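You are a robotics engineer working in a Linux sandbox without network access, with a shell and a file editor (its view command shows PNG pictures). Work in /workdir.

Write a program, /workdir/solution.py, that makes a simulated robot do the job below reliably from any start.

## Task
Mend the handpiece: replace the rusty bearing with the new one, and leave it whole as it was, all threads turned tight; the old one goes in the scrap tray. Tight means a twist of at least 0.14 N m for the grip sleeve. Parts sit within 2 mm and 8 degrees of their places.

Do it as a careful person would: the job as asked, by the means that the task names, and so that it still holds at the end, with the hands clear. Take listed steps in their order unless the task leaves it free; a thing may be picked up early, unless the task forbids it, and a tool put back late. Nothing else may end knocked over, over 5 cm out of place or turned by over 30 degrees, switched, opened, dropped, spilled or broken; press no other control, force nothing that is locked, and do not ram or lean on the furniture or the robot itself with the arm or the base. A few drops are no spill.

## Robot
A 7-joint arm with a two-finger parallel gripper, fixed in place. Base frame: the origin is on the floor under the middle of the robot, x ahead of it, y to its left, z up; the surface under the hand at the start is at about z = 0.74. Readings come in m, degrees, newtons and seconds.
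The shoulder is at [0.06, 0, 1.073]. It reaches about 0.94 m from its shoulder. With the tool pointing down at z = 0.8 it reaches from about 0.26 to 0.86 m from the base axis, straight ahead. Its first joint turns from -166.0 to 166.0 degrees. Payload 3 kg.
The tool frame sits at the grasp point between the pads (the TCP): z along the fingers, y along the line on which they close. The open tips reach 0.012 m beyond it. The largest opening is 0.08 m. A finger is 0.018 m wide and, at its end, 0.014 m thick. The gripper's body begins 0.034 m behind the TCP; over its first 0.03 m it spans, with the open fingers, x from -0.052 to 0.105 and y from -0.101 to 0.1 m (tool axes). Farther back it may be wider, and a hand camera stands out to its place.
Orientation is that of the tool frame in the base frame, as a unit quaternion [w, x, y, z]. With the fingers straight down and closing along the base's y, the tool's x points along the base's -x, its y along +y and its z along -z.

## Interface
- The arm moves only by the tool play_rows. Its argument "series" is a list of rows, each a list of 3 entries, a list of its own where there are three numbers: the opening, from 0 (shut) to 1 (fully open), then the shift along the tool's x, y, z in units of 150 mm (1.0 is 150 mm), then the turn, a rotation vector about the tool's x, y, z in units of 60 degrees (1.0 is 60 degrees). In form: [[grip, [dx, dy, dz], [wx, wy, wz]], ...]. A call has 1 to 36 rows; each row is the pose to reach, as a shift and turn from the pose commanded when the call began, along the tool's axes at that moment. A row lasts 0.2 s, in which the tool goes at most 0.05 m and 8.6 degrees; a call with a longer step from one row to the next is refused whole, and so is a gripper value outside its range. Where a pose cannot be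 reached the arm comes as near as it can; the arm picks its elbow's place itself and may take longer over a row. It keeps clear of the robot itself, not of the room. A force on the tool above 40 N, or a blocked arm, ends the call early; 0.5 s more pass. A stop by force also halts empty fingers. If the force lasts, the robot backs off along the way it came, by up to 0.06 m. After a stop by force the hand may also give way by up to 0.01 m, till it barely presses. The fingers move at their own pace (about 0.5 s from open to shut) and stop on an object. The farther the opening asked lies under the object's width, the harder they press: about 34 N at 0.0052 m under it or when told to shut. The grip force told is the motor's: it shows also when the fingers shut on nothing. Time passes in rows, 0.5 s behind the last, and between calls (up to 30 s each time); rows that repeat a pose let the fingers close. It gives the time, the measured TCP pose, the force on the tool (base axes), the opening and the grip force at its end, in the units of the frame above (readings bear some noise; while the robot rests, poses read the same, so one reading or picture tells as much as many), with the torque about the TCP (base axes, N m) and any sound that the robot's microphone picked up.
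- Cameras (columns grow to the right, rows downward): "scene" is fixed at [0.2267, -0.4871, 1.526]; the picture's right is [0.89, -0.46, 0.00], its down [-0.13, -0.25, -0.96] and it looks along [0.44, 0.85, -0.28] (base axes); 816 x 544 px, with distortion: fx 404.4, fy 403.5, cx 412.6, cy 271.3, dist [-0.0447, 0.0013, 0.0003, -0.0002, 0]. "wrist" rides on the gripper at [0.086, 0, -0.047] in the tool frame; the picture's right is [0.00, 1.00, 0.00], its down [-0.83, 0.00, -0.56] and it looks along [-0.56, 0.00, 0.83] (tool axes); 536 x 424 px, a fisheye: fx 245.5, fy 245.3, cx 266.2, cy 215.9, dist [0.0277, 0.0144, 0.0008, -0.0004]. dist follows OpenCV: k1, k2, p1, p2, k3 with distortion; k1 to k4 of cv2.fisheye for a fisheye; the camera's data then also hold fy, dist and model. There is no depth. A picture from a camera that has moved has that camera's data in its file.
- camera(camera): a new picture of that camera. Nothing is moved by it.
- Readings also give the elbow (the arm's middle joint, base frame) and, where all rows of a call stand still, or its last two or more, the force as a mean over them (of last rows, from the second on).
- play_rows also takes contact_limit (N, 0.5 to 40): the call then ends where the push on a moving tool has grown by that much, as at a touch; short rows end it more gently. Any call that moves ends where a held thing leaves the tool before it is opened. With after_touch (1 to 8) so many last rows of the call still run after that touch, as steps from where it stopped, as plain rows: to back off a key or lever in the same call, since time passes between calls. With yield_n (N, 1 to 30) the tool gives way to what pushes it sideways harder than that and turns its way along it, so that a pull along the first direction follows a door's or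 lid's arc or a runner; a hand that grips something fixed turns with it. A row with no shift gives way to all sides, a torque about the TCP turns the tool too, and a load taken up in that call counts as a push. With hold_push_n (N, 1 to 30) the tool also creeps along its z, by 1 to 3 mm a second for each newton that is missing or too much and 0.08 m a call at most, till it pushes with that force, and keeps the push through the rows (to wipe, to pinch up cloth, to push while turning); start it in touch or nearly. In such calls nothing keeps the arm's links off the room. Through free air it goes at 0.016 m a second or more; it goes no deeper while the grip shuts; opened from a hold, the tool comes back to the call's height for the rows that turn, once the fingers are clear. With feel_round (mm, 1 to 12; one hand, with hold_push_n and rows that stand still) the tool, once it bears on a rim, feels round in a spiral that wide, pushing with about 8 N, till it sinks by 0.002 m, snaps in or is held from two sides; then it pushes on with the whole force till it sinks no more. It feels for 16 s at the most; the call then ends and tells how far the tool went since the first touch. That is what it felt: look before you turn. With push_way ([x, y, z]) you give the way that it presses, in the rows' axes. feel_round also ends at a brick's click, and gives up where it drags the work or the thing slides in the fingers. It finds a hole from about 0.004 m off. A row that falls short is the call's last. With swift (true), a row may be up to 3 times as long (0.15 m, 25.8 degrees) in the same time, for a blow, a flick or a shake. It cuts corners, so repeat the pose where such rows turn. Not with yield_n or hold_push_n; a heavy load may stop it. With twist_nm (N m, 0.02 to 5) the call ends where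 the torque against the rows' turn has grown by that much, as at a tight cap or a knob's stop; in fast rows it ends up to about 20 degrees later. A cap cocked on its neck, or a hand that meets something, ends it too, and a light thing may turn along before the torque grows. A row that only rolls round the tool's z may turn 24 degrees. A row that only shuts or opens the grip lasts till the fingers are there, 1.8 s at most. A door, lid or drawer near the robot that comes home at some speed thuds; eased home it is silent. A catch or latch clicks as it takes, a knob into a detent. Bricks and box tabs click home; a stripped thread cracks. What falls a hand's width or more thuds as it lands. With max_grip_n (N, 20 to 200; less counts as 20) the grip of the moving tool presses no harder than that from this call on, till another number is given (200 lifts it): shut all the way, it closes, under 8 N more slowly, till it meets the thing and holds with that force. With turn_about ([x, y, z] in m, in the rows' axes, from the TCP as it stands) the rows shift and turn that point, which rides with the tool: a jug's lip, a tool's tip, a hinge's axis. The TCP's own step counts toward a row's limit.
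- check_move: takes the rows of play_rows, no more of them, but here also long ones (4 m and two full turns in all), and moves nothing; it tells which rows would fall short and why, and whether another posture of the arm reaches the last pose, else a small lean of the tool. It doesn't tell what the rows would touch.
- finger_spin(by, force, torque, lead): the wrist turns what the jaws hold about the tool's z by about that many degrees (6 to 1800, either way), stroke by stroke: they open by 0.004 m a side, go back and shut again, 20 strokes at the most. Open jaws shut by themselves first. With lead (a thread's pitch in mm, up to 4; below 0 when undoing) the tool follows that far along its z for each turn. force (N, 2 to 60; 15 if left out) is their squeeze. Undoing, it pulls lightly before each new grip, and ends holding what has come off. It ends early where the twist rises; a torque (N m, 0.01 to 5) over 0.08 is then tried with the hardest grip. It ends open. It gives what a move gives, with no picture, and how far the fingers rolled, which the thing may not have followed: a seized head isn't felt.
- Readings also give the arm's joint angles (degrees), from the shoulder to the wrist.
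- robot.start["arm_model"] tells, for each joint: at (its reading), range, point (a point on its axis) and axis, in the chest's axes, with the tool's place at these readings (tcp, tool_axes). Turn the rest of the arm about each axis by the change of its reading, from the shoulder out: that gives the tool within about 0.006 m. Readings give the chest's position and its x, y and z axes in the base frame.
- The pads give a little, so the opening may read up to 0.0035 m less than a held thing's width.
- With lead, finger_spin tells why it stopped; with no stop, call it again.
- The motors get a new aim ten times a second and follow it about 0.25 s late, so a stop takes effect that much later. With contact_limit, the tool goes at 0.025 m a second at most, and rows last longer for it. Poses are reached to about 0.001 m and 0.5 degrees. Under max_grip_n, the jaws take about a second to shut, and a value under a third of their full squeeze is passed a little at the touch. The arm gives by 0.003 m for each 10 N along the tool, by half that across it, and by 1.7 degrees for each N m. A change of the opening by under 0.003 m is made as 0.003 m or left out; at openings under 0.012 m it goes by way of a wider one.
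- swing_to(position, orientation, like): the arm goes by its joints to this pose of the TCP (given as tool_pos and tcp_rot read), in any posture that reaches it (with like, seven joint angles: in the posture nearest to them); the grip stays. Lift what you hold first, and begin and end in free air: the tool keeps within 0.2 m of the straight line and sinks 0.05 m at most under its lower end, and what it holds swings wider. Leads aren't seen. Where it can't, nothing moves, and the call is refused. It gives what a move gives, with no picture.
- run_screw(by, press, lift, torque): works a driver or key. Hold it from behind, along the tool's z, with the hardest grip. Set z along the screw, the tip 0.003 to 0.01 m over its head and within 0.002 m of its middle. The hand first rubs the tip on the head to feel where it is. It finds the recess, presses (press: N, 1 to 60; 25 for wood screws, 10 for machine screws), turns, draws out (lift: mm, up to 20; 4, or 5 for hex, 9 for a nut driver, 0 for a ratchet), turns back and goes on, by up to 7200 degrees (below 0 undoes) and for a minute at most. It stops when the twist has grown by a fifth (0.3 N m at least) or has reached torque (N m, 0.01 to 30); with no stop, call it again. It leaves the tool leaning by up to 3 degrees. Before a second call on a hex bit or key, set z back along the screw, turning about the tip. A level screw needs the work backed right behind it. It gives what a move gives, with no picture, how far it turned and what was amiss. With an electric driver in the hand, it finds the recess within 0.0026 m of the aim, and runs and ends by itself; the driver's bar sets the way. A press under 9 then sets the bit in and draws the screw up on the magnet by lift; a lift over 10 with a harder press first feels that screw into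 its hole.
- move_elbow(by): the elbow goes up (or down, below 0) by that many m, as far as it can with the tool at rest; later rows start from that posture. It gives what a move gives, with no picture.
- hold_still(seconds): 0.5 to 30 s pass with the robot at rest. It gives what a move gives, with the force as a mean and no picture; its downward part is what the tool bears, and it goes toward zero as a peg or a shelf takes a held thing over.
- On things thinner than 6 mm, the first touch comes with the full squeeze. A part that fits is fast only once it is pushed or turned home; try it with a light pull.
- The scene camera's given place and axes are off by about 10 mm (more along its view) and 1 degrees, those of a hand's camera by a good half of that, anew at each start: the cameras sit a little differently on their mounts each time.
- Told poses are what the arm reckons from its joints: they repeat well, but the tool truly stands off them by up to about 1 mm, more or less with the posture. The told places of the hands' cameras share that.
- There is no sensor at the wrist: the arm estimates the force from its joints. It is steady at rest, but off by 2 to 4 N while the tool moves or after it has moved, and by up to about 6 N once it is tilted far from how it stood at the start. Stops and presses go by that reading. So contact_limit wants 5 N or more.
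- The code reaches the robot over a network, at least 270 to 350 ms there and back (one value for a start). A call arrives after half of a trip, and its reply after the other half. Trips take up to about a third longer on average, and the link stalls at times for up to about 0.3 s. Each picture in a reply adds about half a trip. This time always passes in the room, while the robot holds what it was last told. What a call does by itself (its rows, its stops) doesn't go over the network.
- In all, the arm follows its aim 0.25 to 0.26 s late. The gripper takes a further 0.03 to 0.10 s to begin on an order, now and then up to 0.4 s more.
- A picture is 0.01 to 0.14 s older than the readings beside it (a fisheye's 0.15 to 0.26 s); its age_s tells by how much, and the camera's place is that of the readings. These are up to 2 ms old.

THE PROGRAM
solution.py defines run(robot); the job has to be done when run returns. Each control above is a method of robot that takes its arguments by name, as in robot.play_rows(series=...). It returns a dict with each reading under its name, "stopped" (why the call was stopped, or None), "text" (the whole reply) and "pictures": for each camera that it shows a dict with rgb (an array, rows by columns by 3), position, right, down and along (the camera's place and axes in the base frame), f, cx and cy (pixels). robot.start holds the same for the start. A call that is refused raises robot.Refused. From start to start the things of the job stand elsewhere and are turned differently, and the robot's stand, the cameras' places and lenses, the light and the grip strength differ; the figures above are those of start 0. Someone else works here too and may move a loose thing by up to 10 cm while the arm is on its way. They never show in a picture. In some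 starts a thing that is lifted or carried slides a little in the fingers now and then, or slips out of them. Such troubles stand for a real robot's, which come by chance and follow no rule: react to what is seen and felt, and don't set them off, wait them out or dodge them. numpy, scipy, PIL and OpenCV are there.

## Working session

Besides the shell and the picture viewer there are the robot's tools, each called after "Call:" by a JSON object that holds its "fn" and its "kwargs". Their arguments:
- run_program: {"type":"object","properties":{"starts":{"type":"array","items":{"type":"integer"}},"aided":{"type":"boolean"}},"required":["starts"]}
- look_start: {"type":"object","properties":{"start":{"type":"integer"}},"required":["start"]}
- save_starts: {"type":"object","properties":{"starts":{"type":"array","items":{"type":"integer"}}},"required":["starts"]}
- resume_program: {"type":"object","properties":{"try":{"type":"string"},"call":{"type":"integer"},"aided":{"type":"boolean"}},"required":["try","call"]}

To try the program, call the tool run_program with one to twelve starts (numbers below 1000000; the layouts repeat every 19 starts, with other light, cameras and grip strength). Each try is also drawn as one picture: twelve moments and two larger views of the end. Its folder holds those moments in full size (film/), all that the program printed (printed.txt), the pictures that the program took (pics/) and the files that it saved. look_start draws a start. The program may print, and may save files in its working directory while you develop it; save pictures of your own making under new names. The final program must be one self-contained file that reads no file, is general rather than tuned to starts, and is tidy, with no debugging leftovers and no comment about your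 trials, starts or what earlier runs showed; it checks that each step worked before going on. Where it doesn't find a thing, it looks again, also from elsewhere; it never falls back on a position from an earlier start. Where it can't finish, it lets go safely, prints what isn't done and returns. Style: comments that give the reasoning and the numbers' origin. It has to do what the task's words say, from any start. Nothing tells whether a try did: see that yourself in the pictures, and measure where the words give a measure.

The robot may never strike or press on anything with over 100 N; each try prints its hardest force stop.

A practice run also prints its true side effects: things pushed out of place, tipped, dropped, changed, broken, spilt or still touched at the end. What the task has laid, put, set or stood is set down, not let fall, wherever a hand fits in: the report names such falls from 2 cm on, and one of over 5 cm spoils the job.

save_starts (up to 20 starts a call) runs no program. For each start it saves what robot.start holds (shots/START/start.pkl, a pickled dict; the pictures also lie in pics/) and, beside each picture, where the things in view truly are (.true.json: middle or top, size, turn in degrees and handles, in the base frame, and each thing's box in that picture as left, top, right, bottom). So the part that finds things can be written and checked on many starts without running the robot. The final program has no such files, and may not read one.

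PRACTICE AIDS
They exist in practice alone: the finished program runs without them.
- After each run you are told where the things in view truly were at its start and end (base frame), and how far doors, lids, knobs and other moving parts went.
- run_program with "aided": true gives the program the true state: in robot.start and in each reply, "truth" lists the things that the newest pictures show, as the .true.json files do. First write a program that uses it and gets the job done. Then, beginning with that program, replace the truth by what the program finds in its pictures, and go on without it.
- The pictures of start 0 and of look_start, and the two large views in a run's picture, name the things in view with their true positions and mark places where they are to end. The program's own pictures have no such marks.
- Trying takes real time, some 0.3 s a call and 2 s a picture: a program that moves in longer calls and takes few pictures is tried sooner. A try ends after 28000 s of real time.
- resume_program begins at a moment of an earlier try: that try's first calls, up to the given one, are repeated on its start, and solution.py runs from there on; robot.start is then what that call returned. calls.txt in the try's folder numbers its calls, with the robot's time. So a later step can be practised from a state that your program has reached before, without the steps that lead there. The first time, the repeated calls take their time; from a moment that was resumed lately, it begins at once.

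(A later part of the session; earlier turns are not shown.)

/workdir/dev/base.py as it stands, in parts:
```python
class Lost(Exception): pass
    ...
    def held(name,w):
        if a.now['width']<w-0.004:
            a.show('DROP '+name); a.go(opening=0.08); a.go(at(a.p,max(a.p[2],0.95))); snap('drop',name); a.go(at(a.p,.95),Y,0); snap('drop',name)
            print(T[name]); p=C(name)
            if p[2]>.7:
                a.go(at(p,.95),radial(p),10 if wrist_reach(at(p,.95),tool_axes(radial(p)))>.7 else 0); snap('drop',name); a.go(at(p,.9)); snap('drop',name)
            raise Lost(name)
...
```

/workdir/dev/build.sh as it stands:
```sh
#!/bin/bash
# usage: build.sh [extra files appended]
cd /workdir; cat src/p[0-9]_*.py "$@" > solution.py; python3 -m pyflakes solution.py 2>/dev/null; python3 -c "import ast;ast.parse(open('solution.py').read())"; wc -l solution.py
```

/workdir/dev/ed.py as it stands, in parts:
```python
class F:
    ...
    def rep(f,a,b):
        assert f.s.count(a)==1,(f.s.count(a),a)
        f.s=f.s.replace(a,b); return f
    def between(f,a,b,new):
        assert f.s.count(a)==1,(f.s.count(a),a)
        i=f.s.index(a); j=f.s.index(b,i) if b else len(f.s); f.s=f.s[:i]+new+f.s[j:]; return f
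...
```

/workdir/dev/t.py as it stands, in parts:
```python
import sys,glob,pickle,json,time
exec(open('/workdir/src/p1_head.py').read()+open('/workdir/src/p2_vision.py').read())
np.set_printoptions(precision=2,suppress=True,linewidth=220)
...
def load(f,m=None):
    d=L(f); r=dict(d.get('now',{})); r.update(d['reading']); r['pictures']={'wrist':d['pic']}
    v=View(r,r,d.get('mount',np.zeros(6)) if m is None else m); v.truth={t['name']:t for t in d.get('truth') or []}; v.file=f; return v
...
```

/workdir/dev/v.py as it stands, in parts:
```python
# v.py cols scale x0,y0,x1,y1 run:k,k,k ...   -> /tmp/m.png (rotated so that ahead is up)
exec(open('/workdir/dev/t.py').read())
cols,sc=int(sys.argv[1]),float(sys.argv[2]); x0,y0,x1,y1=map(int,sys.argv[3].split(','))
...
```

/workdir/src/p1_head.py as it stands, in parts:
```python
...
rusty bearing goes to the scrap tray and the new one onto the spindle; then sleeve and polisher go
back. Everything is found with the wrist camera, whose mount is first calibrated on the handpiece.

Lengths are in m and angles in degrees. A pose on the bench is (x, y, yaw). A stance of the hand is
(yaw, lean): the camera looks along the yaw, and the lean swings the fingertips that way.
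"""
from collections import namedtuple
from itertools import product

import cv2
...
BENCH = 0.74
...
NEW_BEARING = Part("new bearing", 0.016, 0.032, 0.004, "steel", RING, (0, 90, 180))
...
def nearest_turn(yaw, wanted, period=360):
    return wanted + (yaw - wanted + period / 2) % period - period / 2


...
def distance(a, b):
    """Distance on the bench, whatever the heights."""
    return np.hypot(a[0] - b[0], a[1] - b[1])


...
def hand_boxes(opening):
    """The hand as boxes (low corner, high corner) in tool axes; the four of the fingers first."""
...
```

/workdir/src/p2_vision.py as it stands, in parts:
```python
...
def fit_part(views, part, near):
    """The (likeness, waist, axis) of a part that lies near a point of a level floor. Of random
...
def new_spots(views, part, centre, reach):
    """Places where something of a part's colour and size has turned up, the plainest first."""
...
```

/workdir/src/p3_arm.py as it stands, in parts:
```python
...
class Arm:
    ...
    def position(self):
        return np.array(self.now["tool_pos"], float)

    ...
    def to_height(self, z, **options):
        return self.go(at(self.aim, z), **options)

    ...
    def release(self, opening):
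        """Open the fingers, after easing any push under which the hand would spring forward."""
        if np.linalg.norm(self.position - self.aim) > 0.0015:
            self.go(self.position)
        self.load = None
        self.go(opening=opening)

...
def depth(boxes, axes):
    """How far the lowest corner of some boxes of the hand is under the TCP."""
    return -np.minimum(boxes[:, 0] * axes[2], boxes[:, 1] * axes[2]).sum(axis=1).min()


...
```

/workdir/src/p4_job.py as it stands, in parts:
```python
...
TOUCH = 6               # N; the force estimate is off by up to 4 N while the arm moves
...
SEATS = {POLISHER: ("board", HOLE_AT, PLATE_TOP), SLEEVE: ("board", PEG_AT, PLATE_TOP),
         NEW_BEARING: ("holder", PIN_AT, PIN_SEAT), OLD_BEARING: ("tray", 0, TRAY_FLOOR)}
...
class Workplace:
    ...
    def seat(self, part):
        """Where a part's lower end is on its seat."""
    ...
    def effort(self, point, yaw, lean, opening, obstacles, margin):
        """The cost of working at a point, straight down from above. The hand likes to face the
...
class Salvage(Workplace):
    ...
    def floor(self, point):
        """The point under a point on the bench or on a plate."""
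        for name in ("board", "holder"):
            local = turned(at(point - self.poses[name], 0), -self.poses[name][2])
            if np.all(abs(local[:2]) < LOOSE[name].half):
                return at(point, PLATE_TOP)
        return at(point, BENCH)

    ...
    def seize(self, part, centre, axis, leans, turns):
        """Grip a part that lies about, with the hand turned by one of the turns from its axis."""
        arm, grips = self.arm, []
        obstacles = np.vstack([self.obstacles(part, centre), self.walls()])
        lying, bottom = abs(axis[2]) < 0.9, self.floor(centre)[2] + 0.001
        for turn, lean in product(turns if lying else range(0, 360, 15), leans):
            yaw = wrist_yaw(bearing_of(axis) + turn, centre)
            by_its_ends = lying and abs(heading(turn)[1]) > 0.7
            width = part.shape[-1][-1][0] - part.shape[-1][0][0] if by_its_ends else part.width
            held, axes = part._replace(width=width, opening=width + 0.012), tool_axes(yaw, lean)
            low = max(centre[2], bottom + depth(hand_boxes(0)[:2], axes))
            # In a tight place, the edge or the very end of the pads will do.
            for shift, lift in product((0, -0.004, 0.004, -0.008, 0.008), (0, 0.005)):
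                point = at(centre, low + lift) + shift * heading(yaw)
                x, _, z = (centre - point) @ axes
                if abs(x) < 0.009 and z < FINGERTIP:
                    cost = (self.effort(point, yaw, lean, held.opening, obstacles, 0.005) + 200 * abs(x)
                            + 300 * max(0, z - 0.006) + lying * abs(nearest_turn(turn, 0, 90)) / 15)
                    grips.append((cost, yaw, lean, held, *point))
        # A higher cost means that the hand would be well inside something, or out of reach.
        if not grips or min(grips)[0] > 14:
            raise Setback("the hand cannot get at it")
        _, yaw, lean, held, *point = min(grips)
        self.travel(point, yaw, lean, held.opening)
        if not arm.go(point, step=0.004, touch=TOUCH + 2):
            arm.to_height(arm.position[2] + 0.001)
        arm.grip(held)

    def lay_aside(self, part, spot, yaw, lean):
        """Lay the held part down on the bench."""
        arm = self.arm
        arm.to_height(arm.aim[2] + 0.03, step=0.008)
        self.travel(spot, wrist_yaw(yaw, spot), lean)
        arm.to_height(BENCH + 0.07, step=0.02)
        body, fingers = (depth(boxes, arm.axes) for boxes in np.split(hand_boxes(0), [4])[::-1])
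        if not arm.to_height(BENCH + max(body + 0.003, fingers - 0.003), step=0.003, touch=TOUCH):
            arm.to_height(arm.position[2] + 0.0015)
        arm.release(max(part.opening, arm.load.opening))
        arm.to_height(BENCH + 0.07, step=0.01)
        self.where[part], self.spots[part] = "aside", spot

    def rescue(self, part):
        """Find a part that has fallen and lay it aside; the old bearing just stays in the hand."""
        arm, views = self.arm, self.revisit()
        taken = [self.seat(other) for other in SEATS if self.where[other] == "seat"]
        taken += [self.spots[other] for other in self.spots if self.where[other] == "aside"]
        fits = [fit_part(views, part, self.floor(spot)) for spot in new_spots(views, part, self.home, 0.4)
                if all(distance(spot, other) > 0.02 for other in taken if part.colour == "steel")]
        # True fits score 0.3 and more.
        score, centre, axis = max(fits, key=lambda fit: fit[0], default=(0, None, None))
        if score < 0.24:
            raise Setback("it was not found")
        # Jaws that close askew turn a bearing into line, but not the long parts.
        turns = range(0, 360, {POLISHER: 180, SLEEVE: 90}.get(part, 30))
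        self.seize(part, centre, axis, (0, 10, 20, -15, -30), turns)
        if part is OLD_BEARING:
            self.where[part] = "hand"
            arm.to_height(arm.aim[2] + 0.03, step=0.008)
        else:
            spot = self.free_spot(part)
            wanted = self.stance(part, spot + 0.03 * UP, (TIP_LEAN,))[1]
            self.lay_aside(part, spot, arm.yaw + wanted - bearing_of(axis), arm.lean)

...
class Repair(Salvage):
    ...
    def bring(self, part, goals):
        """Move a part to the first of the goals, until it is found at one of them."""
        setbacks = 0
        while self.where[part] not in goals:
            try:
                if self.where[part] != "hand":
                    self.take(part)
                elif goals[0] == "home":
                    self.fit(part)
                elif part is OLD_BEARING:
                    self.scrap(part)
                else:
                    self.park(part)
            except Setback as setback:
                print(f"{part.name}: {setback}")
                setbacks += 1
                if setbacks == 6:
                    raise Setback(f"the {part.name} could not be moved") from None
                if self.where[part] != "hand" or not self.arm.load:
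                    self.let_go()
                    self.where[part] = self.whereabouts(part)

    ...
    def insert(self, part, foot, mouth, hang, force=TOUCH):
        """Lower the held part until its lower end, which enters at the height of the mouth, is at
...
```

```bash
cd /workdir; ls runs | tail -8; sed -n 140,260p runs/031_start0/log.txt | cut -c1-210
```

```text
027_start237
027_start259
028_start0
028_start7
029_start0
030_start0
031_start0
031_start7
 286.4 lay_aside/travel/_dropping_go play [0.1844, 0.4242, 0.9403] y7 l0 F [-0.5, 1.1, 1.3] T -0.12 w 0.0258 34.1 J3 20   
 287.9 lay_aside/travel/_dropping_go play [0.2399, 0.432, 0.9398] y-5 l0 F [-0.1, 0.8, 2.4] T -0.04 w 0.0258 33.9 J3 17   
 290.3 rescue/lay_aside/_dropping_go play [0.2397, 0.4318, 0.8098] y-5 l0 F [0.4, 1.9, 0.1] T 0.0 w 0.0258 33.7 J3 11   
 295.4 rescue/lay_aside/_dropping_go play [0.2396, 0.4318, 0.7531] y-5 l0 F [-1.2, 0.5, 1.9] T 0.24 w 0.0258 34.3 J3 6 6 row 21: touch; the commanded pose now lies on the row's line 
 296.6 rescue/lay_aside/_dropping_go play [0.2395, 0.4319, 0.7543] y-5 l0 F [-0.6, 1.6, 1.8] T 0.13 w 0.0258 34.3 J3 7   
 298.1 lay_aside/release/_dropping_go play [0.2395, 0.4319, 0.7543] y-5 l0 F [-0.6, 1.7, 2.2] T 0.13 w 0.0418 0.1 J3 7   
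 300.3 rescue/lay_aside/_dropping_go play [0.2396, 0.4317, 0.8099] y-5 l0 F [-0.2, 0.5, 1.2] T -0.04 w 0.0418 0.0 J3 11   
     > shared_lean ['rusty bearing'] 0
     > stance rusty bearing [0.3597 0.5719 0.869 ] [ 0.   44.93  0.  ]
 302.6 over_home/travel/_dropping_go play [0.2394, 0.432, 0.9404] y-5 l0 F [-0.5, 0.8, 2.0] T -0.14 w 0.0418 0.1 J3 15   
 305.1 over_home/travel/_dropping_go play [0.36, 0.5722, 0.9394] y45 l0 F [-0.4, 0.8, 2.5] T 0.05 w 0.0296 0.0 J3 16   
   pic 031_bring-take-take_off 
     > is_home ['rusty bearing'] True
 307.3 take/take_off/_dropping_go play [0.3599, 0.5717, 0.8839] y45 l0 F [-0.9, 1.0, 3.9] T 0.0 w 0.0296 0.0 J3 15   
 308.9 take_off/close_on/_dropping_go play [0.3598, 0.5718, 0.8692] y45 l0 F [-1.9, 2.3, 3.4] T 0.09 w 0.0296 0.1 J3 14 8  
 310.4 grip/try_grip/_dropping_go play [0.3598, 0.5718, 0.8693] y45 l0 F [-2.1, 2.3, 3.3] T 0.09 w 0.016 33.7 J3 14   
 312.4 take/take_off/_dropping_go play [0.36, 0.5717, 0.9052] y45 l0 F [-0.4, 1.2, 2.1] T -0.05 w 0.016 34.0 J3 15   
     > stance rusty bearing [0.5217 0.5276 0.755 ] [ 0.78 44.93  0.  ]
 314.5 approach/travel/_dropping_go play [0.3599, 0.5715, 0.9402] y45 l0 F [-0.2, 2.0, 2.0] T -0.09 w 0.016 34.5 J3 16   
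 316.5 approach/travel/_dropping_go play [0.5219, 0.5284, 0.9403] y45 l0 F [-1.8, 2.0, 1.2] T 0.08 w 0.0483 0.0 J3 13   ['heard: thud']
 317.8 bring/let_go/_dropping_go play [0.5219, 0.5282, 0.9402] y45 l0 F [-0.4, 1.5, 2.6] T 0.04 w 0.0483 0.1 J3 13   
     > stance rusty bearing [0.3597 0.5719 0.869 ] [ 0.   44.93  0.  ]
 319.9 over_home/travel/_dropping_go play [0.3596, 0.5714, 0.9399] y45 l0 F [1.3, 1.0, 3.3] T -0.1 w 0.03 0.0 J3 16   
   pic 032_bring-whereabouts 
     > is_home ['rusty bearing'] False
     > stance rusty bearing [0.5217 0.5276 0.755 ] [ 0.78 44.93  0.  ]
 323.3 approach/travel/_dropping_go play [0.5221, 0.5274, 0.9396] y45 l0 F [1.3, 0.4, 1.6] T 0.02 w 0.03 0.1 J3 13   
   pic 033_bring-whereabouts-approach 
 325.9 whereabouts/approach/_dropping_go play [0.5212, 0.5283, 0.7999] y45 l0 F [0.9, 2.3, 1.5] T 0.18 w 0.03 0.0 J3 11   
   pic 034_bring-whereabouts-approach 
     > track tray True [  0.5212   0.5281 131.0481] [  0.5201   0.527  131.0211] 0.88
     > is_seated ['rusty bearing'] True
     > whereabouts ['rusty bearing'] seat
     > shared_lean ['new bearing'] 0
     > stance new bearing [0.4178 0.4548 0.766 ] [ 0.39 14.93  0.  ]
 329.6 approach/travel/_dropping_go play [0.5216, 0.5285, 0.94] y45 l0 F [-0.1, 1.7, 1.7] T -0.05 w 0.03 0.0 J3 13   
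 331.5 approach/travel/_dropping_go play [0.417, 0.4542, 0.9391] y15 l0 F [-0.8, 0.7, 0.8] T -0.08 w 0.0331 0.1 J3 11   
   pic 035_take-pick_up-approach 
 334.0 pick_up/approach/_dropping_go play [0.4179, 0.4544, 0.8107] y15 l0 F [0.8, 1.0, 2.6] T 0.12 w 0.0331 0.0 J3 7   
   pic 036_take-pick_up-approach 
     > is_seated ['new bearing'] True
 337.4 pick_up/close_on/_dropping_go play [0.4179, 0.4552, 0.7656] y15 l0 F [-0.5, 0.8, 1.9] T 0.11 w 0.0331 0.1 J3 6 8  
 338.8 grip/try_grip/_dropping_go play [0.4179, 0.4552, 0.7657] y15 l0 F [-0.4, 0.9, 1.9] T 0.11 w 0.0156 34.0 J3 6   
 340.8 take/pick_up/_dropping_go play [0.4181, 0.4554, 0.7774] y15 l0 F [1.1, 0.4, 1.1] T -0.21 w 0.0156 33.6 J3 6   
   pic 037_bring-take-pick_up [('new be', [0.417, 0.455, 0.777], 0)]
 343.4 take/pick_up/_dropping_go play [0.4183, 0.4546, 0.8109] y15 l0 F [-1.6, 0.7, 1.6] T -0.23 w 0.0156 33.8 J3 7   
     > stance new bearing [0.3597 0.5719 0.862 ] [ 0.   44.93  0.  ]
 345.7 over_home/travel/_dropping_go play [0.4179, 0.4545, 0.9394] y15 l0 F [0.1, 0.0, 1.2] T -0.11 w 0.0156 33.7 J3 10   
 347.5 over_home/travel/_dropping_go play [0.3599, 0.5716, 0.94] y45 l0 F [1.9, 1.2, 2.5] T 0.07 w 0.0475 0.0 J3 16   ['heard: thud']
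 348.8 bring/let_go/_dropping_go play [0.3597, 0.5715, 0.94] y45 l0 F [0.8, 0.5, 3.1] T 0.06 w 0.0475 0.1 J3 16   
     > stance new bearing [0.3597 0.5719 0.862 ] [ 0.   44.93  0.  ]
 350.1 over_home/travel/_dropping_go play [0.359, 0.5723, 0.94] y45 l0 F [0.5, -0.3, 3.2] T 0.07 w 0.0315 0.1 J3 16   
   pic 038_bring-whereabouts 
     > is_home ['new bearing'] False
     > stance new bearing [0.4171 0.4552 0.766 ] [ 0.4  84.93  0.  ]
 353.2 approach/travel/_dropping_go play [0.4163, 0.4554, 0.9395] y85 l0 F [-1.2, 0.9, 1.9] T -0.06 w 0.0315 0.0 J3 21   
   pic 039_bring-whereabouts-approach 
 355.9 whereabouts/approach/_dropping_go play [0.4173, 0.4556, 0.8105] y85 l0 F [-1.7, 0.9, 1.8] T -0.18 w 0.0315 0.0 J3 16   
   pic 040_bring-whereabouts-approach 
     > is_seated ['new bearing'] False
     > whereabouts ['new bearing'] astray
 359.4 revisit/travel/_dropping_go play [0.4172, 0.4558, 1.0399] y85 l0 F [-1.9, 2.2, 2.4] T -0.16 w 0.0315 0.1 J3 23   
 361.5 revisit/travel/_dropping_go play [0.3374, 0.5571, 1.0398] y45 l0 F [0.2, 1.5, 2.4] T -0.06 w 0.0802 0.0 J3 24   
   pic 041_take-rescue-revisit 
 364.5 revisit/travel/_dropping_go play [0.3523, 0.5712, 0.9706] y-261 l0 F [0.8, 0.8, 2.1] T -0.17 w 0.0802 0.1 J3 28   
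   pic 042_take-rescue-revisit 
 368.8 revisit/travel/_dropping_go play [0.3524, 0.5716, 0.9704] y-10 l0 F [0.2, 0.5, 2.0] T -0.01 w 0.0802 0.1 J3 12   
   pic 043_take-rescue-revisit 
 371.6 revisit/travel/_dropping_go play [0.4091, 0.4723, 0.9602] y35 l0 F [-1.9, 2.6, 1.6] T 0.12 w 0.0802 0.1 J3 16   
   pic 044_take-rescue-revisit 
 374.3 revisit/travel/_dropping_go play [0.261, 0.6223, 0.9601] y59 l0 F [0.7, 1.9, 4.3] T 0.14 w 0.0802 0.0 J3 23   
   pic 045_take-rescue-revisit 
 376.4 revisit/travel/_dropping_go play [0.3534, 0.5714, 0.9449] y45 l0 F [0.5, 0.5, 1.6] T -0.08 w 0.0802 0.1 J3 19   
   pic 046_take-rescue-revisit 
     > fit_part ['new bearing'] (0.29, array([0.4187, 0.4546, 0.7649]), 'tilt', 180, 'az', -66)
     > fit_part ['new bearing'] (0.42, array([0.2935, 0.4609, 0.7485]), 'tilt', 90, 'az', -103)
     > fit_part ['new bearing'] (0.32, array([0.2404, 0.2634, 0.7485]), 'tilt', 90, 'az', -106)
     > fit_part ['new bearing'] (0.05, array([0.2228, 0.2387, 0.7485]), 'tilt', 90, 'az', 44)
     truth [([0.293, 0.46, 0.748], 90)]
 383.0 seize/travel/_dropping_go play [0.2936, 0.4601, 0.9404] y77 l0 F [0.1, 0.6, 1.3] T 0.07 w 0.0281 0.0 J3 26   
 391.1 _seize2/seize/_dropping_go play [0.2926, 0.4617, 0.7967] y77 l0 F [-1.5, 1.7, 1.8] T -0.07 w 0.0281 0.0 J3 18 8  
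 394.3 _seize2/seize/_dropping_go play [0.2932, 0.4618, 0.7527] y77 l0 F [-0.4, 1.3, 3.0] T 0.08 w 0.0281 0.0 J3 14 8  
 395.8 grip/try_grip/_dropping_go play [0.2932, 0.4617, 0.7528] y77 l0 F [-0.4, 1.4, 3.0] T 0.09 w 0.0148 33.8 J3 14   
     > free_spot ['new bearing'] [0.1797 0.5119 0.74  ]
     > stance new bearing [0.1797 0.5119 0.77  ] [  9.93  44.93 -55.  ]
 398.2 rescue/lay_aside/_dropping_go play [0.2934, 0.4613, 0.7828] y77 l0 F [-0.3, 0.6, 2.5] T -0.05 w 0.0148 33.9 J3 17   
 400.6 lay_aside/travel/_dropping_go play [0.2932, 0.4609, 0.9398] y77 l0 F [-0.8, 0.3, 0.9] T 0.04 w 0.0148 33.7 J3 27   
 405.5 lay_aside/travel/_dropping_go play [0.1796, 0.5119, 0.9397] y-135 l0 F [0.8, -0.2, 1.7] T 0.04 w 0.0148 33.8 J3 41   
 407.9 rescue/lay_aside/_dropping_go play [0.1792, 0.5117, 0.81] y-135 l0 F [-0.1, 1.0, 2.4] T 0.22 w 0.0148 33.7 J3 30   
 413.2 rescue/lay_aside/_dropping_go play [0.1796, 0.5123, 0.7526] y-135 l0 F [-0.3, 0.8, 4.0] T -0.01 w 0.0148 34.5 J3 23 6 row 22: touch; the commanded pose now lies on the row's line 
 414.5 rescue/lay_aside/_dropping_go play [0.1797, 0.5125, 0.7542] y-135 l0 F [-1.7, 0.8, 1.4] T 0.03 w 0.0148 34.0 J3 23   
 415.9 lay_aside/release/_dropping_go play [0.1796, 0.5124, 0.7542] y-135 l0 F [-1.7, 0.8, 1.5] T 0.01 w 0.0319 0.1 J3 23   
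 418.2 rescue/lay_aside/_dropping_go play [0.1797, 0.5123, 0.8095] y-135 l0 F [1.2, 2.8, 2.1] T -0.06 w 0.0319 0.0 J3 30   
     > stance new bearing [0.1797 0.5119 0.77  ] [  9.93  44.93 -55.  ]
 420.5 retrieve/travel/_dropping_go play [0.1795, 0.5119, 0.9403] y-135 l0 F [-0.7, -0.3, 3.3] T -0.19 w 0.0319 0.0 J3 43   
 424.9 retrieve/travel/_dropping_go play [0.1797, 0.5115, 0.9405] y85 l0 F [0.3, 0.2, 1.8] T 0.02 w 0.0798 0.1 J3 31   
 428.6 retrieve/travel/_dropping_go play [0.1796, 0.5119, 0.9403] y-16 l0 F [-0.1, 1.7, 0.2] T -0.12 w 0.0798 0.1 J3 24   
 430.8 take/retrieve/_dropping_go play [0.1798, 0.5123, 0.8149] y-15 l0 F [-0.9, 0.9, 2.2] T -0.06 w 0.0798 0.0 J3 16   
   pic 047_bring-take-retrieve 
 434.8 take/retrieve/_dropping_go play [0.1797, 0.5119, 0.8153] y75 l0 F [0.3, 0.9, 4.3] T 0.16 w 0.0798 0.3 J3 32   
   pic 048_bring-take-retrieve 
 438.8 take/retrieve/_dropping_go play [0.1798, 0.5124, 0.8153] y-195 l0 F [0.5, 0.3, 2.1] T -0.16 w 0.0798 0.0 J3 48   
   pic 049_bring-take-retrieve 
     > fit_part ['new bearing'] (0.45, array([0.1813, 0.5141, 0.7473]), 'tilt', 90, 'az', -133)
     truth [([0.181, 0.514, 0.748], 90)]
 441.6 seize/travel/_dropping_go play [0.1798, 0.5114, 0.9402] y-195 l0 F [-0.8, 1.3, 2.3] T -0.08 w 0.0798 0.1 J3 70   
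 445.7 seize/travel/_dropping_go play [0.1812, 0.5138, 0.94] y47 l18 F [-0.6, -0.9, 1.7] T -0.14 w 0.0277 0.1 J3 46   
 453.8 _seize2/seize/_dropping_go play [0.1811, 0.5145, 0.798] y47 l18 F [-0.2, 1.5, 3.0] T -0.15 w 0.0277 0.0 J3 25 8  
 457.0 _seize2/seize/_dropping_go play [0.1813, 0.5146, 0.7553] y47 l18 F [-1.4, -1.7, 0.6] T 0.1 w 0.0277 0.1 J3 21 8  
 458.4 grip/try_grip/_dropping_go play [0.1813, 0.5147, 0.7554] y47 l18 F [-1.4, -1.9, 0.5] T 0.1 w 0.0148 33.8 J3 21   
 460.2 retrieve/lay_aside/_dropping_go play [0.1812, 0.5146, 0.7852] y47 l18 F [-1.1, 1.5, 0.9] T -0.2 w 0.0148 33.8 J3 23   
 462.7 lay_aside/travel/_dropping_go play [0.1811, 0.5139, 0.9403] y47 l18 F [0.9, -0.1, 2.1] T -0.27 w 0.0148 33.7 J3 45   
 465.7 lay_aside/travel/_dropping_go play [0.1798, 0.5115, 0.9398] y45 l55 F [-0.2, 4.7, 2.6] T 0.28 w 0.0148 33.7 J3 45   
 468.1 retrieve/lay_aside/_dropping_go play [0.1802, 0.5122, 0.8096] y44 l55 F [1.0, 3.1, 1.8] T -0.03 w 0.0148 34.3 J3 40   
 472.3 retrieve/lay_aside/_dropping_go play [0.1799, 0.5126, 0.7659] y44 l55 F [0.0, 4.4, 2.0] T 0.32 w 0.0 26.5 J3 38 6 row 16: the held thing left the tool; the commanded pose is  
 473.5 bring/let_go/_dropping_go play [0.18, 0.5126, 0.7659] y44 l55 F [0.0, 4.5, 2.2] T 0.34 w 0.03 0.1 J3 38   
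     > stance new bearing [0.3597 0.5719 0.862 ] [ 0.   44.93  0.  ]
 476.0 over_home/travel/_dropping_go play [0.1802, 0.512, 0.9404] y44 l55 F [2.0, 3.8, 1.8] T -0.02 w 0.03 0.1 J3 44   
 478.5 over_home/travel/_dropping_go play [0.3593, 0.5719, 0.9403] y45 l0 F [-0.4, 0.5, 2.6] T -0.01 w 0.0331 0.1 J3 39   
   pic 050_bring-whereabouts 
     > is_home ['new bearing'] False
```

```bash
cd /workdir; ls shots/200 shots/200/pics; python3 -c "
import json,glob
for f in glob.glob('shots/200/pics/*wrist*.true.json')+glob.glob('shots/200/*wrist*.true.json'):
    d=json.load(open(f)); 
    for t in (d if isinstance(d,list) else d.get('things',d)): print(t)
"; ls runs/031_start0 | head -30; cat runs/031_start0/printed.txt; sed -n 260,365p runs/031_start0/log.txt | grep -v "revisit" | cut -c1-170
```

```text
shots/200:
pics
start.pkl

shots/200/pics:
000_scene.json
000_scene.png
000_scene.true.json
000_wrist.json
000_wrist.png
000_wrist.true.json
{'name': 'new bearing', 'centre': [0.534, 0.521, 0.765], 'size': [0.017, 0.017, 0.006], 'yaw': -39.0, 'tilt': 0, 'foot_top_z': [0.762, 0.768], 'box': [342, 167, 352, 176]}
{'name': 'grip sleeve', 'centre': [0.465, 0.607, 0.853], 'size': [0.027, 0.027, 0.057], 'yaw': -45.0, 'tilt': 0, 'foot_top_z': [0.825, 0.882], 'box': [396, 147, 421, 171]}
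{'name': 'rubber polisher', 'centre': [0.465, 0.607, 0.892], 'size': [0.019, 0.019, 0.035], 'yaw': -45.0, 'tilt': 0, 'foot_top_z': [0.874, 0.909], 'box': [417, 165, 430, 179]}
{'name': 'scrap tray', 'top': [0.642, 0.556, 0.744], 'size': [0.1, 0.07], 'yaw': -40.0}
000_survey-calibrate.pkl
001_survey-calibrate.pkl
002_survey-calibrate.pkl
003_survey-calibrate.pkl
004_survey-calibrate.pkl
005_survey-calibrate.pkl
006_bring-take-take_off.pkl
007_bring-park-look_from_above.pkl
008_bring-park-approach.pkl
009_bring-park-approach.pkl
010_bring-park.pkl
011_bring-take-take_off.pkl
012_bring-park-look_from_above.pkl
013_bring-whereabouts.pkl
014_bring-whereabouts-approach.pkl
015_bring-whereabouts-approach.pkl
016_take-rescue-revisit.pkl
017_take-rescue-revisit.pkl
018_take-rescue-revisit.pkl
019_take-rescue-revisit.pkl
020_take-rescue-revisit.pkl
021_take-rescue-revisit.pkl
022_bring-whereabouts.pkl
023_bring-whereabouts-approach.pkl
024_bring-whereabouts-approach.pkl
025_take-rescue-revisit.pkl
026_take-rescue-revisit.pkl
027_take-rescue-revisit.pkl
028_take-rescue-revisit.pkl
029_take-rescue-revisit.pkl
plan ['p2', 'g1', 'r1', 'n2']
grip sleeve: TEST DROP
grip sleeve: the grip sleeve slipped out of the fingers
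rusty bearing: TEST DROP
new bearing: TEST DROP
new bearing: the new bearing slipped out of the fingers
grip sleeve: it does not lie as it was laid
polisher: TEST DROP
The handpiece is mended.
     > is_home ['new bearing'] False
     > stance new bearing [0.4178 0.4556 0.766 ] [ 0.4  84.93  0.  ]
 481.6 approach/travel/_dropping_go play [0.4183, 0.4558, 0.9394] y85 l0 F [0.9, 1.1, 1.0] T -0.1 w 0.0331 0.0 J3 50   
   pic 051_bring-whereabouts-approach 
 484.2 whereabouts/approach/_dropping_go play [0.4173, 0.4556, 0.8107] y85 l0 F [0.7, 1.0, 1.8] T -0.15 w 0.0331 0.0 J3 36   
   pic 052_bring-whereabouts-approach 
     > is_seated ['new bearing'] False
     > whereabouts ['new bearing'] astray
     > fit_part ['new bearing'] (0.66, array([0.1889, 0.5217, 0.7436]), 'tilt', 3, 'az', 3)
     > fit_part ['new bearing'] (0.29, array([0.4185, 0.4546, 0.7652]), 'tilt', 180, 'az', -125)
     truth [([0.188, 0.521, 0.743], 0)]
 509.9 seize/travel/_dropping_go play [0.1892, 0.5214, 0.9402] y48 l0 F [1.5, 1.1, 3.4] T 0.08 w 0.0277 0.1 J3 52   
 517.9 _seize2/seize/_dropping_go play [0.1891, 0.5215, 0.7964] y48 l0 F [0.6, 0.6, 2.7] T 0.25 w 0.0277 0.0 J3 35 8  
 521.2 _seize2/seize/_dropping_go play [0.189, 0.5216, 0.753] y48 l0 F [-0.5, 0.4, 2.3] T 0.12 w 0.0277 0.1 J3 30 8  
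 522.6 grip/try_grip/_dropping_go play [0.189, 0.5216, 0.7531] y48 l0 F [-0.5, 0.4, 2.3] T 0.11 w 0.0156 34.2 J3 30   
     > free_spot ['new bearing'] [0.1797 0.5119 0.74  ]
     > stance new bearing [0.1797 0.5119 0.77  ] [  9.93  44.93 -55.  ]
 524.9 rescue/lay_aside/_dropping_go play [0.1891, 0.5213, 0.783] y48 l0 F [-0.7, 1.5, 2.1] T -0.04 w 0.0156 34.0 J3 33   
 527.4 lay_aside/travel/_dropping_go play [0.1892, 0.5213, 0.9402] y48 l0 F [1.9, 0.9, 2.4] T -0.1 w 0.0156 34.2 J3 53   
 529.6 lay_aside/travel/_dropping_go play [0.1794, 0.512, 0.9399] y90 l0 F [0.4, 0.8, 3.2] T -0.15 w 0.0156 33.8 J3 60   
 532.0 rescue/lay_aside/_dropping_go play [0.1801, 0.5116, 0.8098] y90 l0 F [-0.8, 0.5, 1.0] T -0.03 w 0.0156 34.3 J3 41   
 537.1 rescue/lay_aside/_dropping_go play [0.1796, 0.5116, 0.7529] y90 l0 F [0.0, 0.0, 2.9] T 0.01 w 0.0156 34.4 J3 33 6 row 22: touch; the commanded pose now lies on the
 538.4 rescue/lay_aside/_dropping_go play [0.1796, 0.5116, 0.7543] y90 l0 F [0.8, 2.0, 2.4] T -0.01 w 0.0156 34.0 J3 34   
 539.9 lay_aside/release/_dropping_go play [0.1796, 0.5116, 0.7543] y90 l0 F [0.8, 2.0, 2.6] T -0.02 w 0.0315 0.1 J3 34   
 542.1 rescue/lay_aside/_dropping_go play [0.1794, 0.5112, 0.8102] y90 l0 F [-1.2, 0.9, 1.7] T 0.1 w 0.0315 0.0 J3 41   
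     > stance new bearing [0.1797 0.5119 0.77  ] [  9.93  44.93 -55.  ]
 544.4 retrieve/travel/_dropping_go play [0.1792, 0.5115, 0.9399] y90 l0 F [0.1, -0.1, 2.5] T -0.15 w 0.0315 0.1 J3 60   
 548.3 retrieve/travel/_dropping_go play [0.1793, 0.5114, 0.9401] y-15 l0 F [1.5, 0.7, 2.0] T 0.08 w 0.0802 0.1 J3 44   
 550.5 take/retrieve/_dropping_go play [0.1797, 0.5118, 0.8149] y-15 l0 F [2.0, 2.2, 2.9] T -0.01 w 0.0802 0.1 J3 29   
   pic 059_bring-take-retrieve 
 554.4 take/retrieve/_dropping_go play [0.1802, 0.5118, 0.8149] y75 l0 F [-0.3, 0.7, 2.7] T -0.06 w 0.0802 0.1 J3 44   
   pic 060_bring-take-retrieve 
 558.4 take/retrieve/_dropping_go play [0.1798, 0.512, 0.8145] y-195 l0 F [0.8, 1.4, 3.8] T -0.05 w 0.0802 0.0 J3 57   
   pic 061_bring-take-retrieve 
     > fit_part ['new bearing'] (0.8, array([0.1798, 0.5114, 0.7435]), 'tilt', 179, 'az', -134)
     truth [([0.179, 0.511, 0.743], 0)]
 561.5 seize/travel/_dropping_go play [0.1797, 0.5121, 0.9401] y-195 l0 F [1.2, 1.8, -0.4] T -0.07 w 0.0802 0.1 J3 78   
 565.6 seize/travel/_dropping_go play [0.1792, 0.5117, 0.9405] y45 l0 F [0.3, 1.2, 0.9] T -0.09 w 0.0281 0.1 J3 59   
 573.6 _seize2/seize/_dropping_go play [0.1801, 0.5115, 0.7967] y45 l0 F [0.3, 1.1, 1.9] T 0.08 w 0.0281 0.2 J3 38 8  
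 576.8 _seize2/seize/_dropping_go play [0.1803, 0.5117, 0.7535] y45 l0 F [0.0, 1.8, 0.3] T 0.21 w 0.0281 0.0 J3 32 8  
 578.2 grip/try_grip/_dropping_go play [0.1804, 0.5116, 0.7535] y45 l0 F [-0.1, 1.7, 0.4] T 0.19 w 0.0156 34.3 J3 32   
 580.3 take/retrieve/_dropping_go play [0.1796, 0.5116, 0.79] y45 l0 F [0.5, 2.3, 1.2] T -0.15 w 0.0156 34.4 J3 38   
     > stance new bearing [0.3597 0.5719 0.862 ] [ 0.   44.93  0.  ]
 582.6 over_home/travel/_dropping_go play [0.1793, 0.5109, 0.9399] y45 l0 F [0.3, 1.2, 1.9] T 0.08 w 0.0156 34.1 J3 60   
 585.1 over_home/travel/_dropping_go play [0.3597, 0.5716, 0.9399] y45 l0 F [0.7, 2.6, 0.4] T -0.14 w 0.0156 34.3 J3 46   
   pic 062_bring-fit [('new be', [0.358, 0.571, 0.93], 0)]
 587.4 fit/insert/_dropping_go play [0.3596, 0.5723, 0.9097] y45 l0 F [1.6, 2.0, 4.3] T 0.02 w 0.0156 34.0 J3 44   
 590.7 fit/insert/_dropping_go play [0.36, 0.5721, 0.8709] y45 l0 F [0.5, 0.1, 1.6] T -0.17 w 0.0156 34.5 J3 42 6 row 12: touch; the commanded pose now lies on the row's 
 592.1 fit/release/_dropping_go play [0.3601, 0.5721, 0.8709] y45 l0 F [0.4, 0.4, 1.2] T -0.2 w 0.0315 0.1 J3 42   
     > stance new bearing [0.3597 0.5719 0.862 ] [ 0.   44.93  0.  ]
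 593.9 over_home/travel/_dropping_go play [0.3601, 0.5724, 0.9406] y45 l0 F [-1.0, 2.2, 1.4] T 0.05 w 0.0315 0.1 J3 46   
 595.1 over_home/travel/_dropping_go play [0.3598, 0.5714, 0.9403] y45 l0 F [0.7, 0.9, 1.8] T 0.04 w 0.0315 0.1 J3 46   
   pic 063_bring-fit 
     > is_home ['new bearing'] True
     > stance grip sleeve [0.2397 0.4319 0.77  ] [ 10.43  -5.07 -55.  ]
 598.2 retrieve/travel/_dropping_go play [0.2394, 0.4317, 0.9396] y-15 l0 F [0.3, 1.3, 2.1] T 0.06 w 0.0798 0.1 J3 50   
 600.3 take/retrieve/_dropping_go play [0.24, 0.4321, 0.8143] y-15 l0 F [2.6, 1.7, 2.3] T -0.04 w 0.0798 0.0 J3 36   
   pic 064_bring-take-retrieve 
 604.2 take/retrieve/_dropping_go play [0.2397, 0.4318, 0.815] y75 l0 F [0.0, 3.9, 2.1] T 0.05 w 0.0798 0.1 J3 52   
   pic 065_bring-take-retrieve 
 608.1 take/retrieve/_dropping_go play [0.24, 0.4318, 0.8149] y-195 l0 F [-0.9, 1.1, 0.7] T 0.01 w 0.0798 0.1 J3 63   
   pic 066_bring-take-retrieve 
 609.9 bring/let_go/_dropping_go play [0.2401, 0.4318, 0.8149] y-195 l0 F [-0.9, 1.2, 0.7] T 0.0 w 0.0798 0.0 J3 63   
     > stance grip sleeve [0.3597 0.5719 0.8595] [ 0.   44.93  0.  ]
 612.2 over_home/travel/_dropping_go play [0.2393, 0.4311, 0.9395] y-195 l0 F [0.4, 1.3, 1.9] T -0.19 w 0.0798 0.0 J3 92   
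 616.5 over_home/travel/_dropping_go play [0.3596, 0.5717, 0.94] y45 l0 F [1.0, 0.7, 2.8] T -0.04 w 0.0418 0.1 J3 47   
   pic 067_bring-whereabouts 
     > is_home ['grip sleeve'] False
     > stance grip sleeve [0.2285 0.7034 0.7815] [ 0.4  84.93  0.  ]
 619.6 approach/travel/_dropping_go play [0.2283, 0.7034, 0.9401] y85 l0 F [-0.3, 1.5, 2.1] T -0.16 w 0.0418 0.1 J3 49   
   pic 068_bring-whereabouts-approach 
 622.0 whereabouts/approach/_dropping_go play [0.2285, 0.7033, 0.8264] y85 l0 F [1.3, 2.3, 1.0] T -0.01 w 0.0418 0.1 J3 44   
   pic 069_bring-whereabouts-approach 
     > is_seated ['grip sleeve'] False
     > whereabouts ['grip sleeve'] astray
     > fit_part ['grip sleeve'] (0.07, array([0.4421, 0.4432, 0.7631]), 'tilt', 96, 'az', 154)
     > fit_part ['grip sleeve'] (0.07, array([0.2274, 0.2615, 0.7531]), 'tilt', 96, 'az', 44)
     > fit_part ['grip sleeve'] (0.33, array([0.2302, 0.2638, 0.7531]), 'tilt', 96, 'az', -116)
     > fit_part ['grip sleeve'] (0.13, array([0.376 , 0.5793, 0.7531]), 'tilt', 96, 'az', 128)
     truth [([0.227, 0.258, 0.753], 96)]
```

```bash
cd /workdir; cat dev/ed.py; cat > /tmp/e.py <<'EOF'
import sys; sys.path.insert(0,'/workdir/dev')
from ed import F
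with F('p4_job.py') as f:
    f.rep("""                    cost = (self.effort(point, yaw, lean, held.opening, obstacles, 0.005) + 200 * abs(x)
                            + 300 * max(0, z - 0.006) + lying * abs(nearest_turn(turn, 0, 90)) / 15)
""","""                    cost = (self.effort(point, yaw, lean, held.opening, obstacles, 0.005)
                            + 200 * (abs(x) + lift) + 300 * max(0, z - 0.006)
                            + lying * abs(nearest_turn(turn, 0, 90)) / 15)
""")
    f.between("""        arm.to_height(BENCH + 0.07, step=0.02)
        body, fingers""","""    def rescue(self, part):""","""        arm.to_height(BENCH + 0.07, step=0.02)
        body, fingers = (depth(boxes, arm.axes) for boxes in np.split(hand_boxes(0), [4])[::-1])
        # The fingers open only a little, so that a round part comes to rest between them.
        opening = arm.load.width + 0.006
        with suppress(Setback):     # if it slips now, it is as good as down
            if not arm.to_height(BENCH + max(body + 0.003, fingers - 0.003), step=0.003, touch=TOUCH):
                arm.to_height(arm.position[2] + 0.001)
        arm.release(opening)
        self.robot.hold_still(seconds=1)
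        arm.to_height(BENCH + 0.07, step=0.006)
        self.where[part], self.spots[part] = "aside", spot

""")
    f.rep("""        taken = [self.seat(other) for other in SEATS if self.where[other] == "seat"]
        taken += [self.spots[other] for other in self.spots if self.where[other] == "aside"]
        fits = [fit_part(views, part, self.floor(spot)) for spot in new_spots(views, part, self.home, 0.4)
                if all(distance(spot, other) > 0.02 for other in taken if part.colour == "steel")]
""","""        # Other steel that is new in the pictures: a parked part, or the new bearing's bare pin.
        taken = [(self.seat(other), 0.02) for other in SEATS if self.where[other] == "seat"]
        taken += [(self.spots[other], 0.035) for other in self.spots if self.where[other] == "aside"]
        taken += [(self.seat(NEW_BEARING), 0.008)]
        spots = [spot for spot in new_spots(views, part, self.home, 0.4)
                 if part.colour != "steel" or all(distance(spot, other) > gap for other, gap in taken)]
        fits = [fit_part(views, part, self.floor(spot)) for spot in spots]
""")
    f.rep("if setbacks == 6:","if setbacks == 8:")
with F('p1_head.py') as f:
    f.rep("from collections import namedtuple\n","from collections import namedtuple\nfrom contextlib import suppress\n")
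    f.rep("""back. Everything is found with the wrist camera, whose mount is first calibrated on the handpiece.
""","""back. Everything is found with the wrist camera, whose mount is first calibrated on the handpiece.
A part that slips from the fingers is looked for, picked up again and set upright.
""")
EOF
python3 /tmp/e.py; grep -n "def rescue" -A3 src/p4_job.py; sed -i 's/^SEED=0/SEED=1/' dev/x5.py; dev/build.sh dev/debug.py dev/x5.py
```

```text
class F:
    def __init__(f,name): f.p='/workdir/src/'+name; f.s=open(f.p).read()
    def rep(f,a,b):
        assert f.s.count(a)==1,(f.s.count(a),a)
        f.s=f.s.replace(a,b); return f
    def between(f,a,b,new):
        assert f.s.count(a)==1,(f.s.count(a),a)
        i=f.s.index(a); j=f.s.index(b,i) if b else len(f.s); f.s=f.s[:i]+new+f.s[j:]; return f
    def __enter__(f): return f
    def __exit__(f,t,*a):
        if t is None: open(f.p,'w').write(f.s)
378:    def rescue(self, part):
379-        """Find a part that has fallen and lay it aside; the old bearing just stays in the hand."""
380-        arm, views = self.arm, self.revisit()
381-        # Other steel that is new in the pictures: a parked part, or the new bearing's bare pin.
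1525 solution.py
```

Call:
{"fn": "run_program", "kwargs": {"starts": [1,2,4,5], "aided": true}}

```text
start 1: the program ran to its end; ended at 990 s after 381 calls; force stops 0; side effects: none; picture: runs/032_start1/film.png
truly, at the start (base frame, m): new bearing middle [0.541, 0.376, 0.765], turned -38.0 degrees; grip sleeve middle [0.43, 0.501, 0.853], turned -45.0 degrees; rubber polisher middle [0.43, 0.501, 0.892], turned -45.0 degrees; scrap tray top [0.634, 0.432, 0.744], turned -43.0 degrees; parts board middle [0.317, 0.614, 0.754], turned -45.0 degrees
truly, at the end (base frame, m): grip sleeve middle [0.43, 0.501, 0.853], turned -121.0 degrees; rubber polisher middle [0.43, 0.501, 0.892], turned 45.0 degrees; rusty bearing middle [0.634, 0.431, 0.747], turned -19.0 degrees; scrap tray top [0.635, 0.432, 0.744], turned -43.0 degrees; parts board middle [0.317, 0.614, 0.754], turned -45.0 degrees; leaflet middle [0.602, 0.688, 0.873], turned -44.0 degrees; bearing holder middle [0.56, 0.362, 0.753], turned -38.0 degrees; scrap tray middle [0.635, 0.432, 0.751], turned -43.0 degrees
plan ['p1', 'g2', 'r1', 'n2']
polisher: TEST DROP
rusty bearing: TEST DROP
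new bearing: TEST DROP
grip sleeve: TEST DROP
grip sleeve: the grip sleeve slipped out of the fingers
The handpiece is mended.

start 2: the program ran to its end; ended at 1039 s after 491 calls; force stops 0; side effects: motor worn was dropped, not set down; picture: runs/032_start2/film.png
truly, at the start (base frame, m): new bearing middle [0.76, -0.107, 0.765], turned -85.0 degrees; grip sleeve middle [0.808, 0.05, 0.853], turned -90.0 degrees; rubber polisher middle [0.808, 0.05, 0.892], turned -90.0 degrees; scrap tray top [0.91, -0.041, 0.744], turned -94.0 degrees
truly, at the end (base frame, m): new bearing middle [0.808, 0.05, 0.861], turned -24.0 degrees; grip sleeve middle [0.931, 0.033, 0.753], turned -97.0 degrees; rubber polisher middle [0.626, 0.055, 0.75], turned -148.0 degrees; rusty bearing middle [0.86, -0.004, 0.743], turned -7.0 degrees; scrap tray top [0.913, -0.042, 0.744], turned -93.0 degrees; scrap tray middle [0.913, -0.042, 0.751], turned -93.0 degrees; parts board middle [0.808, 0.21, 0.754], turned -90.0 degrees; bearing holder middle [0.762, -0.131, 0.753], turned -85.0 degrees; leaflet middle [1.114, -0.007, 0.873], turned -83.0 degrees
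plan ['p1', 'g2', 'r1', 'n2']
polisher: TEST DROP
rusty bearing: TEST DROP
rusty bearing: the fingers did not close on the rusty bearing
rusty bearing: the hand cannot get at it
rusty bearing: the fingers did not close on the rusty bearing
rusty bearing: the arm fell short of a pose
rusty bearing: the fingers did not close on the rusty bearing
rusty bearing: the fingers did not close on the rusty bearing
rusty bearing: the hand cannot get at it
Could not scrap the rusty bearing: the rusty bearing could not be moved.
new bearing: TEST DROP
grip sleeve: TEST DROP
grip sleeve: the hand cannot get at it
grip sleeve: the hand cannot get at it
grip sleeve: the hand cannot get at it
grip sleeve: the hand cannot get at it
grip sleeve: the hand cannot get at it
grip sleeve: the hand cannot get at it
grip sleeve: the hand cannot get at it
Could not put on the grip sleeve: the grip sleeve could not be moved.
Not done: scrap the rusty bearing; put on the grip sleeve; tighten the grip sleeve; put in the polisher; press the polisher home.

start 4: the program ran to its end; ended at 1082 s after 468 calls; force stops 0; side effects: none; picture: runs/032_start4/film.png
truly, at the start (base frame, m): new bearing middle [0.485, 0.548, 0.765], turned -40.0 degrees; grip sleeve middle [0.395, 0.677, 0.853], turned -45.0 degrees; rubber polisher middle [0.395, 0.677, 0.892], turned -45.0 degrees; scrap tray top [0.543, 0.665, 0.744], turned 32.0 degrees
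truly, at the end (base frame, m): new bearing middle [0.217, 0.46, 0.743], turned -25.0 degrees; grip sleeve middle [0.264, 0.811, 0.778], turned 37.0 degrees; rubber polisher middle [0.258, 0.539, 0.746], turned 76.0 degrees; rusty bearing middle [0.553, 0.655, 0.747], turned 147.0 degrees; scrap tray top [0.555, 0.663, 0.744], turned 30.0 degrees; bearing holder middle [0.233, 0.6, 0.753], turned -44.0 degrees; parts board middle [0.281, 0.791, 0.754], turned -45.0 degrees
plan ['p1', 'g2', 'r1', 'n2']
polisher: TEST DROP
polisher: the fingers did not close on the polisher
rusty bearing: TEST DROP
rusty bearing: the fingers did not close on the rusty bearing
rusty bearing: the fingers did not close on the rusty bearing
rusty bearing: the fingers did not close on the rusty bearing
new bearing: TEST DROP
new bearing: the fingers did not close on the new bearing
new bearing: the fingers did not close on the new bearing
new bearing: the fingers did not close on the new bearing
new bearing: the fingers did not close on the new bearing
new bearing: the fingers did not close on the new bearing
new bearing: the fingers did not close on the new bearing
new bearing: the fingers did not close on the new bearing
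Could not fit the new bearing: the new bearing could not be moved.
Not done: fit the new bearing; put on the grip sleeve; tighten the grip sleeve; put in the polisher; press the polisher home.

start 5: the program ran to its end; ended at 1362 s after 528 calls; force stops 0; side effects: none; picture: runs/032_start5/film.png
truly, at the start (base frame, m): new bearing middle [0.513, 0.483, 0.765], turned -31.0 degrees; grip sleeve middle [0.359, 0.571, 0.853], turned -45.0 degrees; rubber polisher middle [0.359, 0.571, 0.892], turned -45.0 degrees; scrap tray top [0.381, 0.4, 0.744], turned -146.0 degrees
truly, at the end (base frame, m): 
plan ['p1', 'g2', 'r1', 'n2']
polisher: TEST DROP
rusty bearing: TEST DROP
new bearing: TEST DROP
grip sleeve: TEST DROP
grip sleeve: it does not lie as it was laid
grip sleeve: it does not lie as it was laid
grip sleeve: it does not lie as it was laid
grip sleeve: it does not lie as it was laid
grip sleeve: it does not lie as it was laid
grip sleeve: it does not lie as it was laid
grip sleeve: it does not lie as it was laid
Could not put on the grip sleeve: the grip sleeve could not be moved.
Not done: put on the grip sleeve; tighten the grip sleeve; put in the polisher; press the polisher home.
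```

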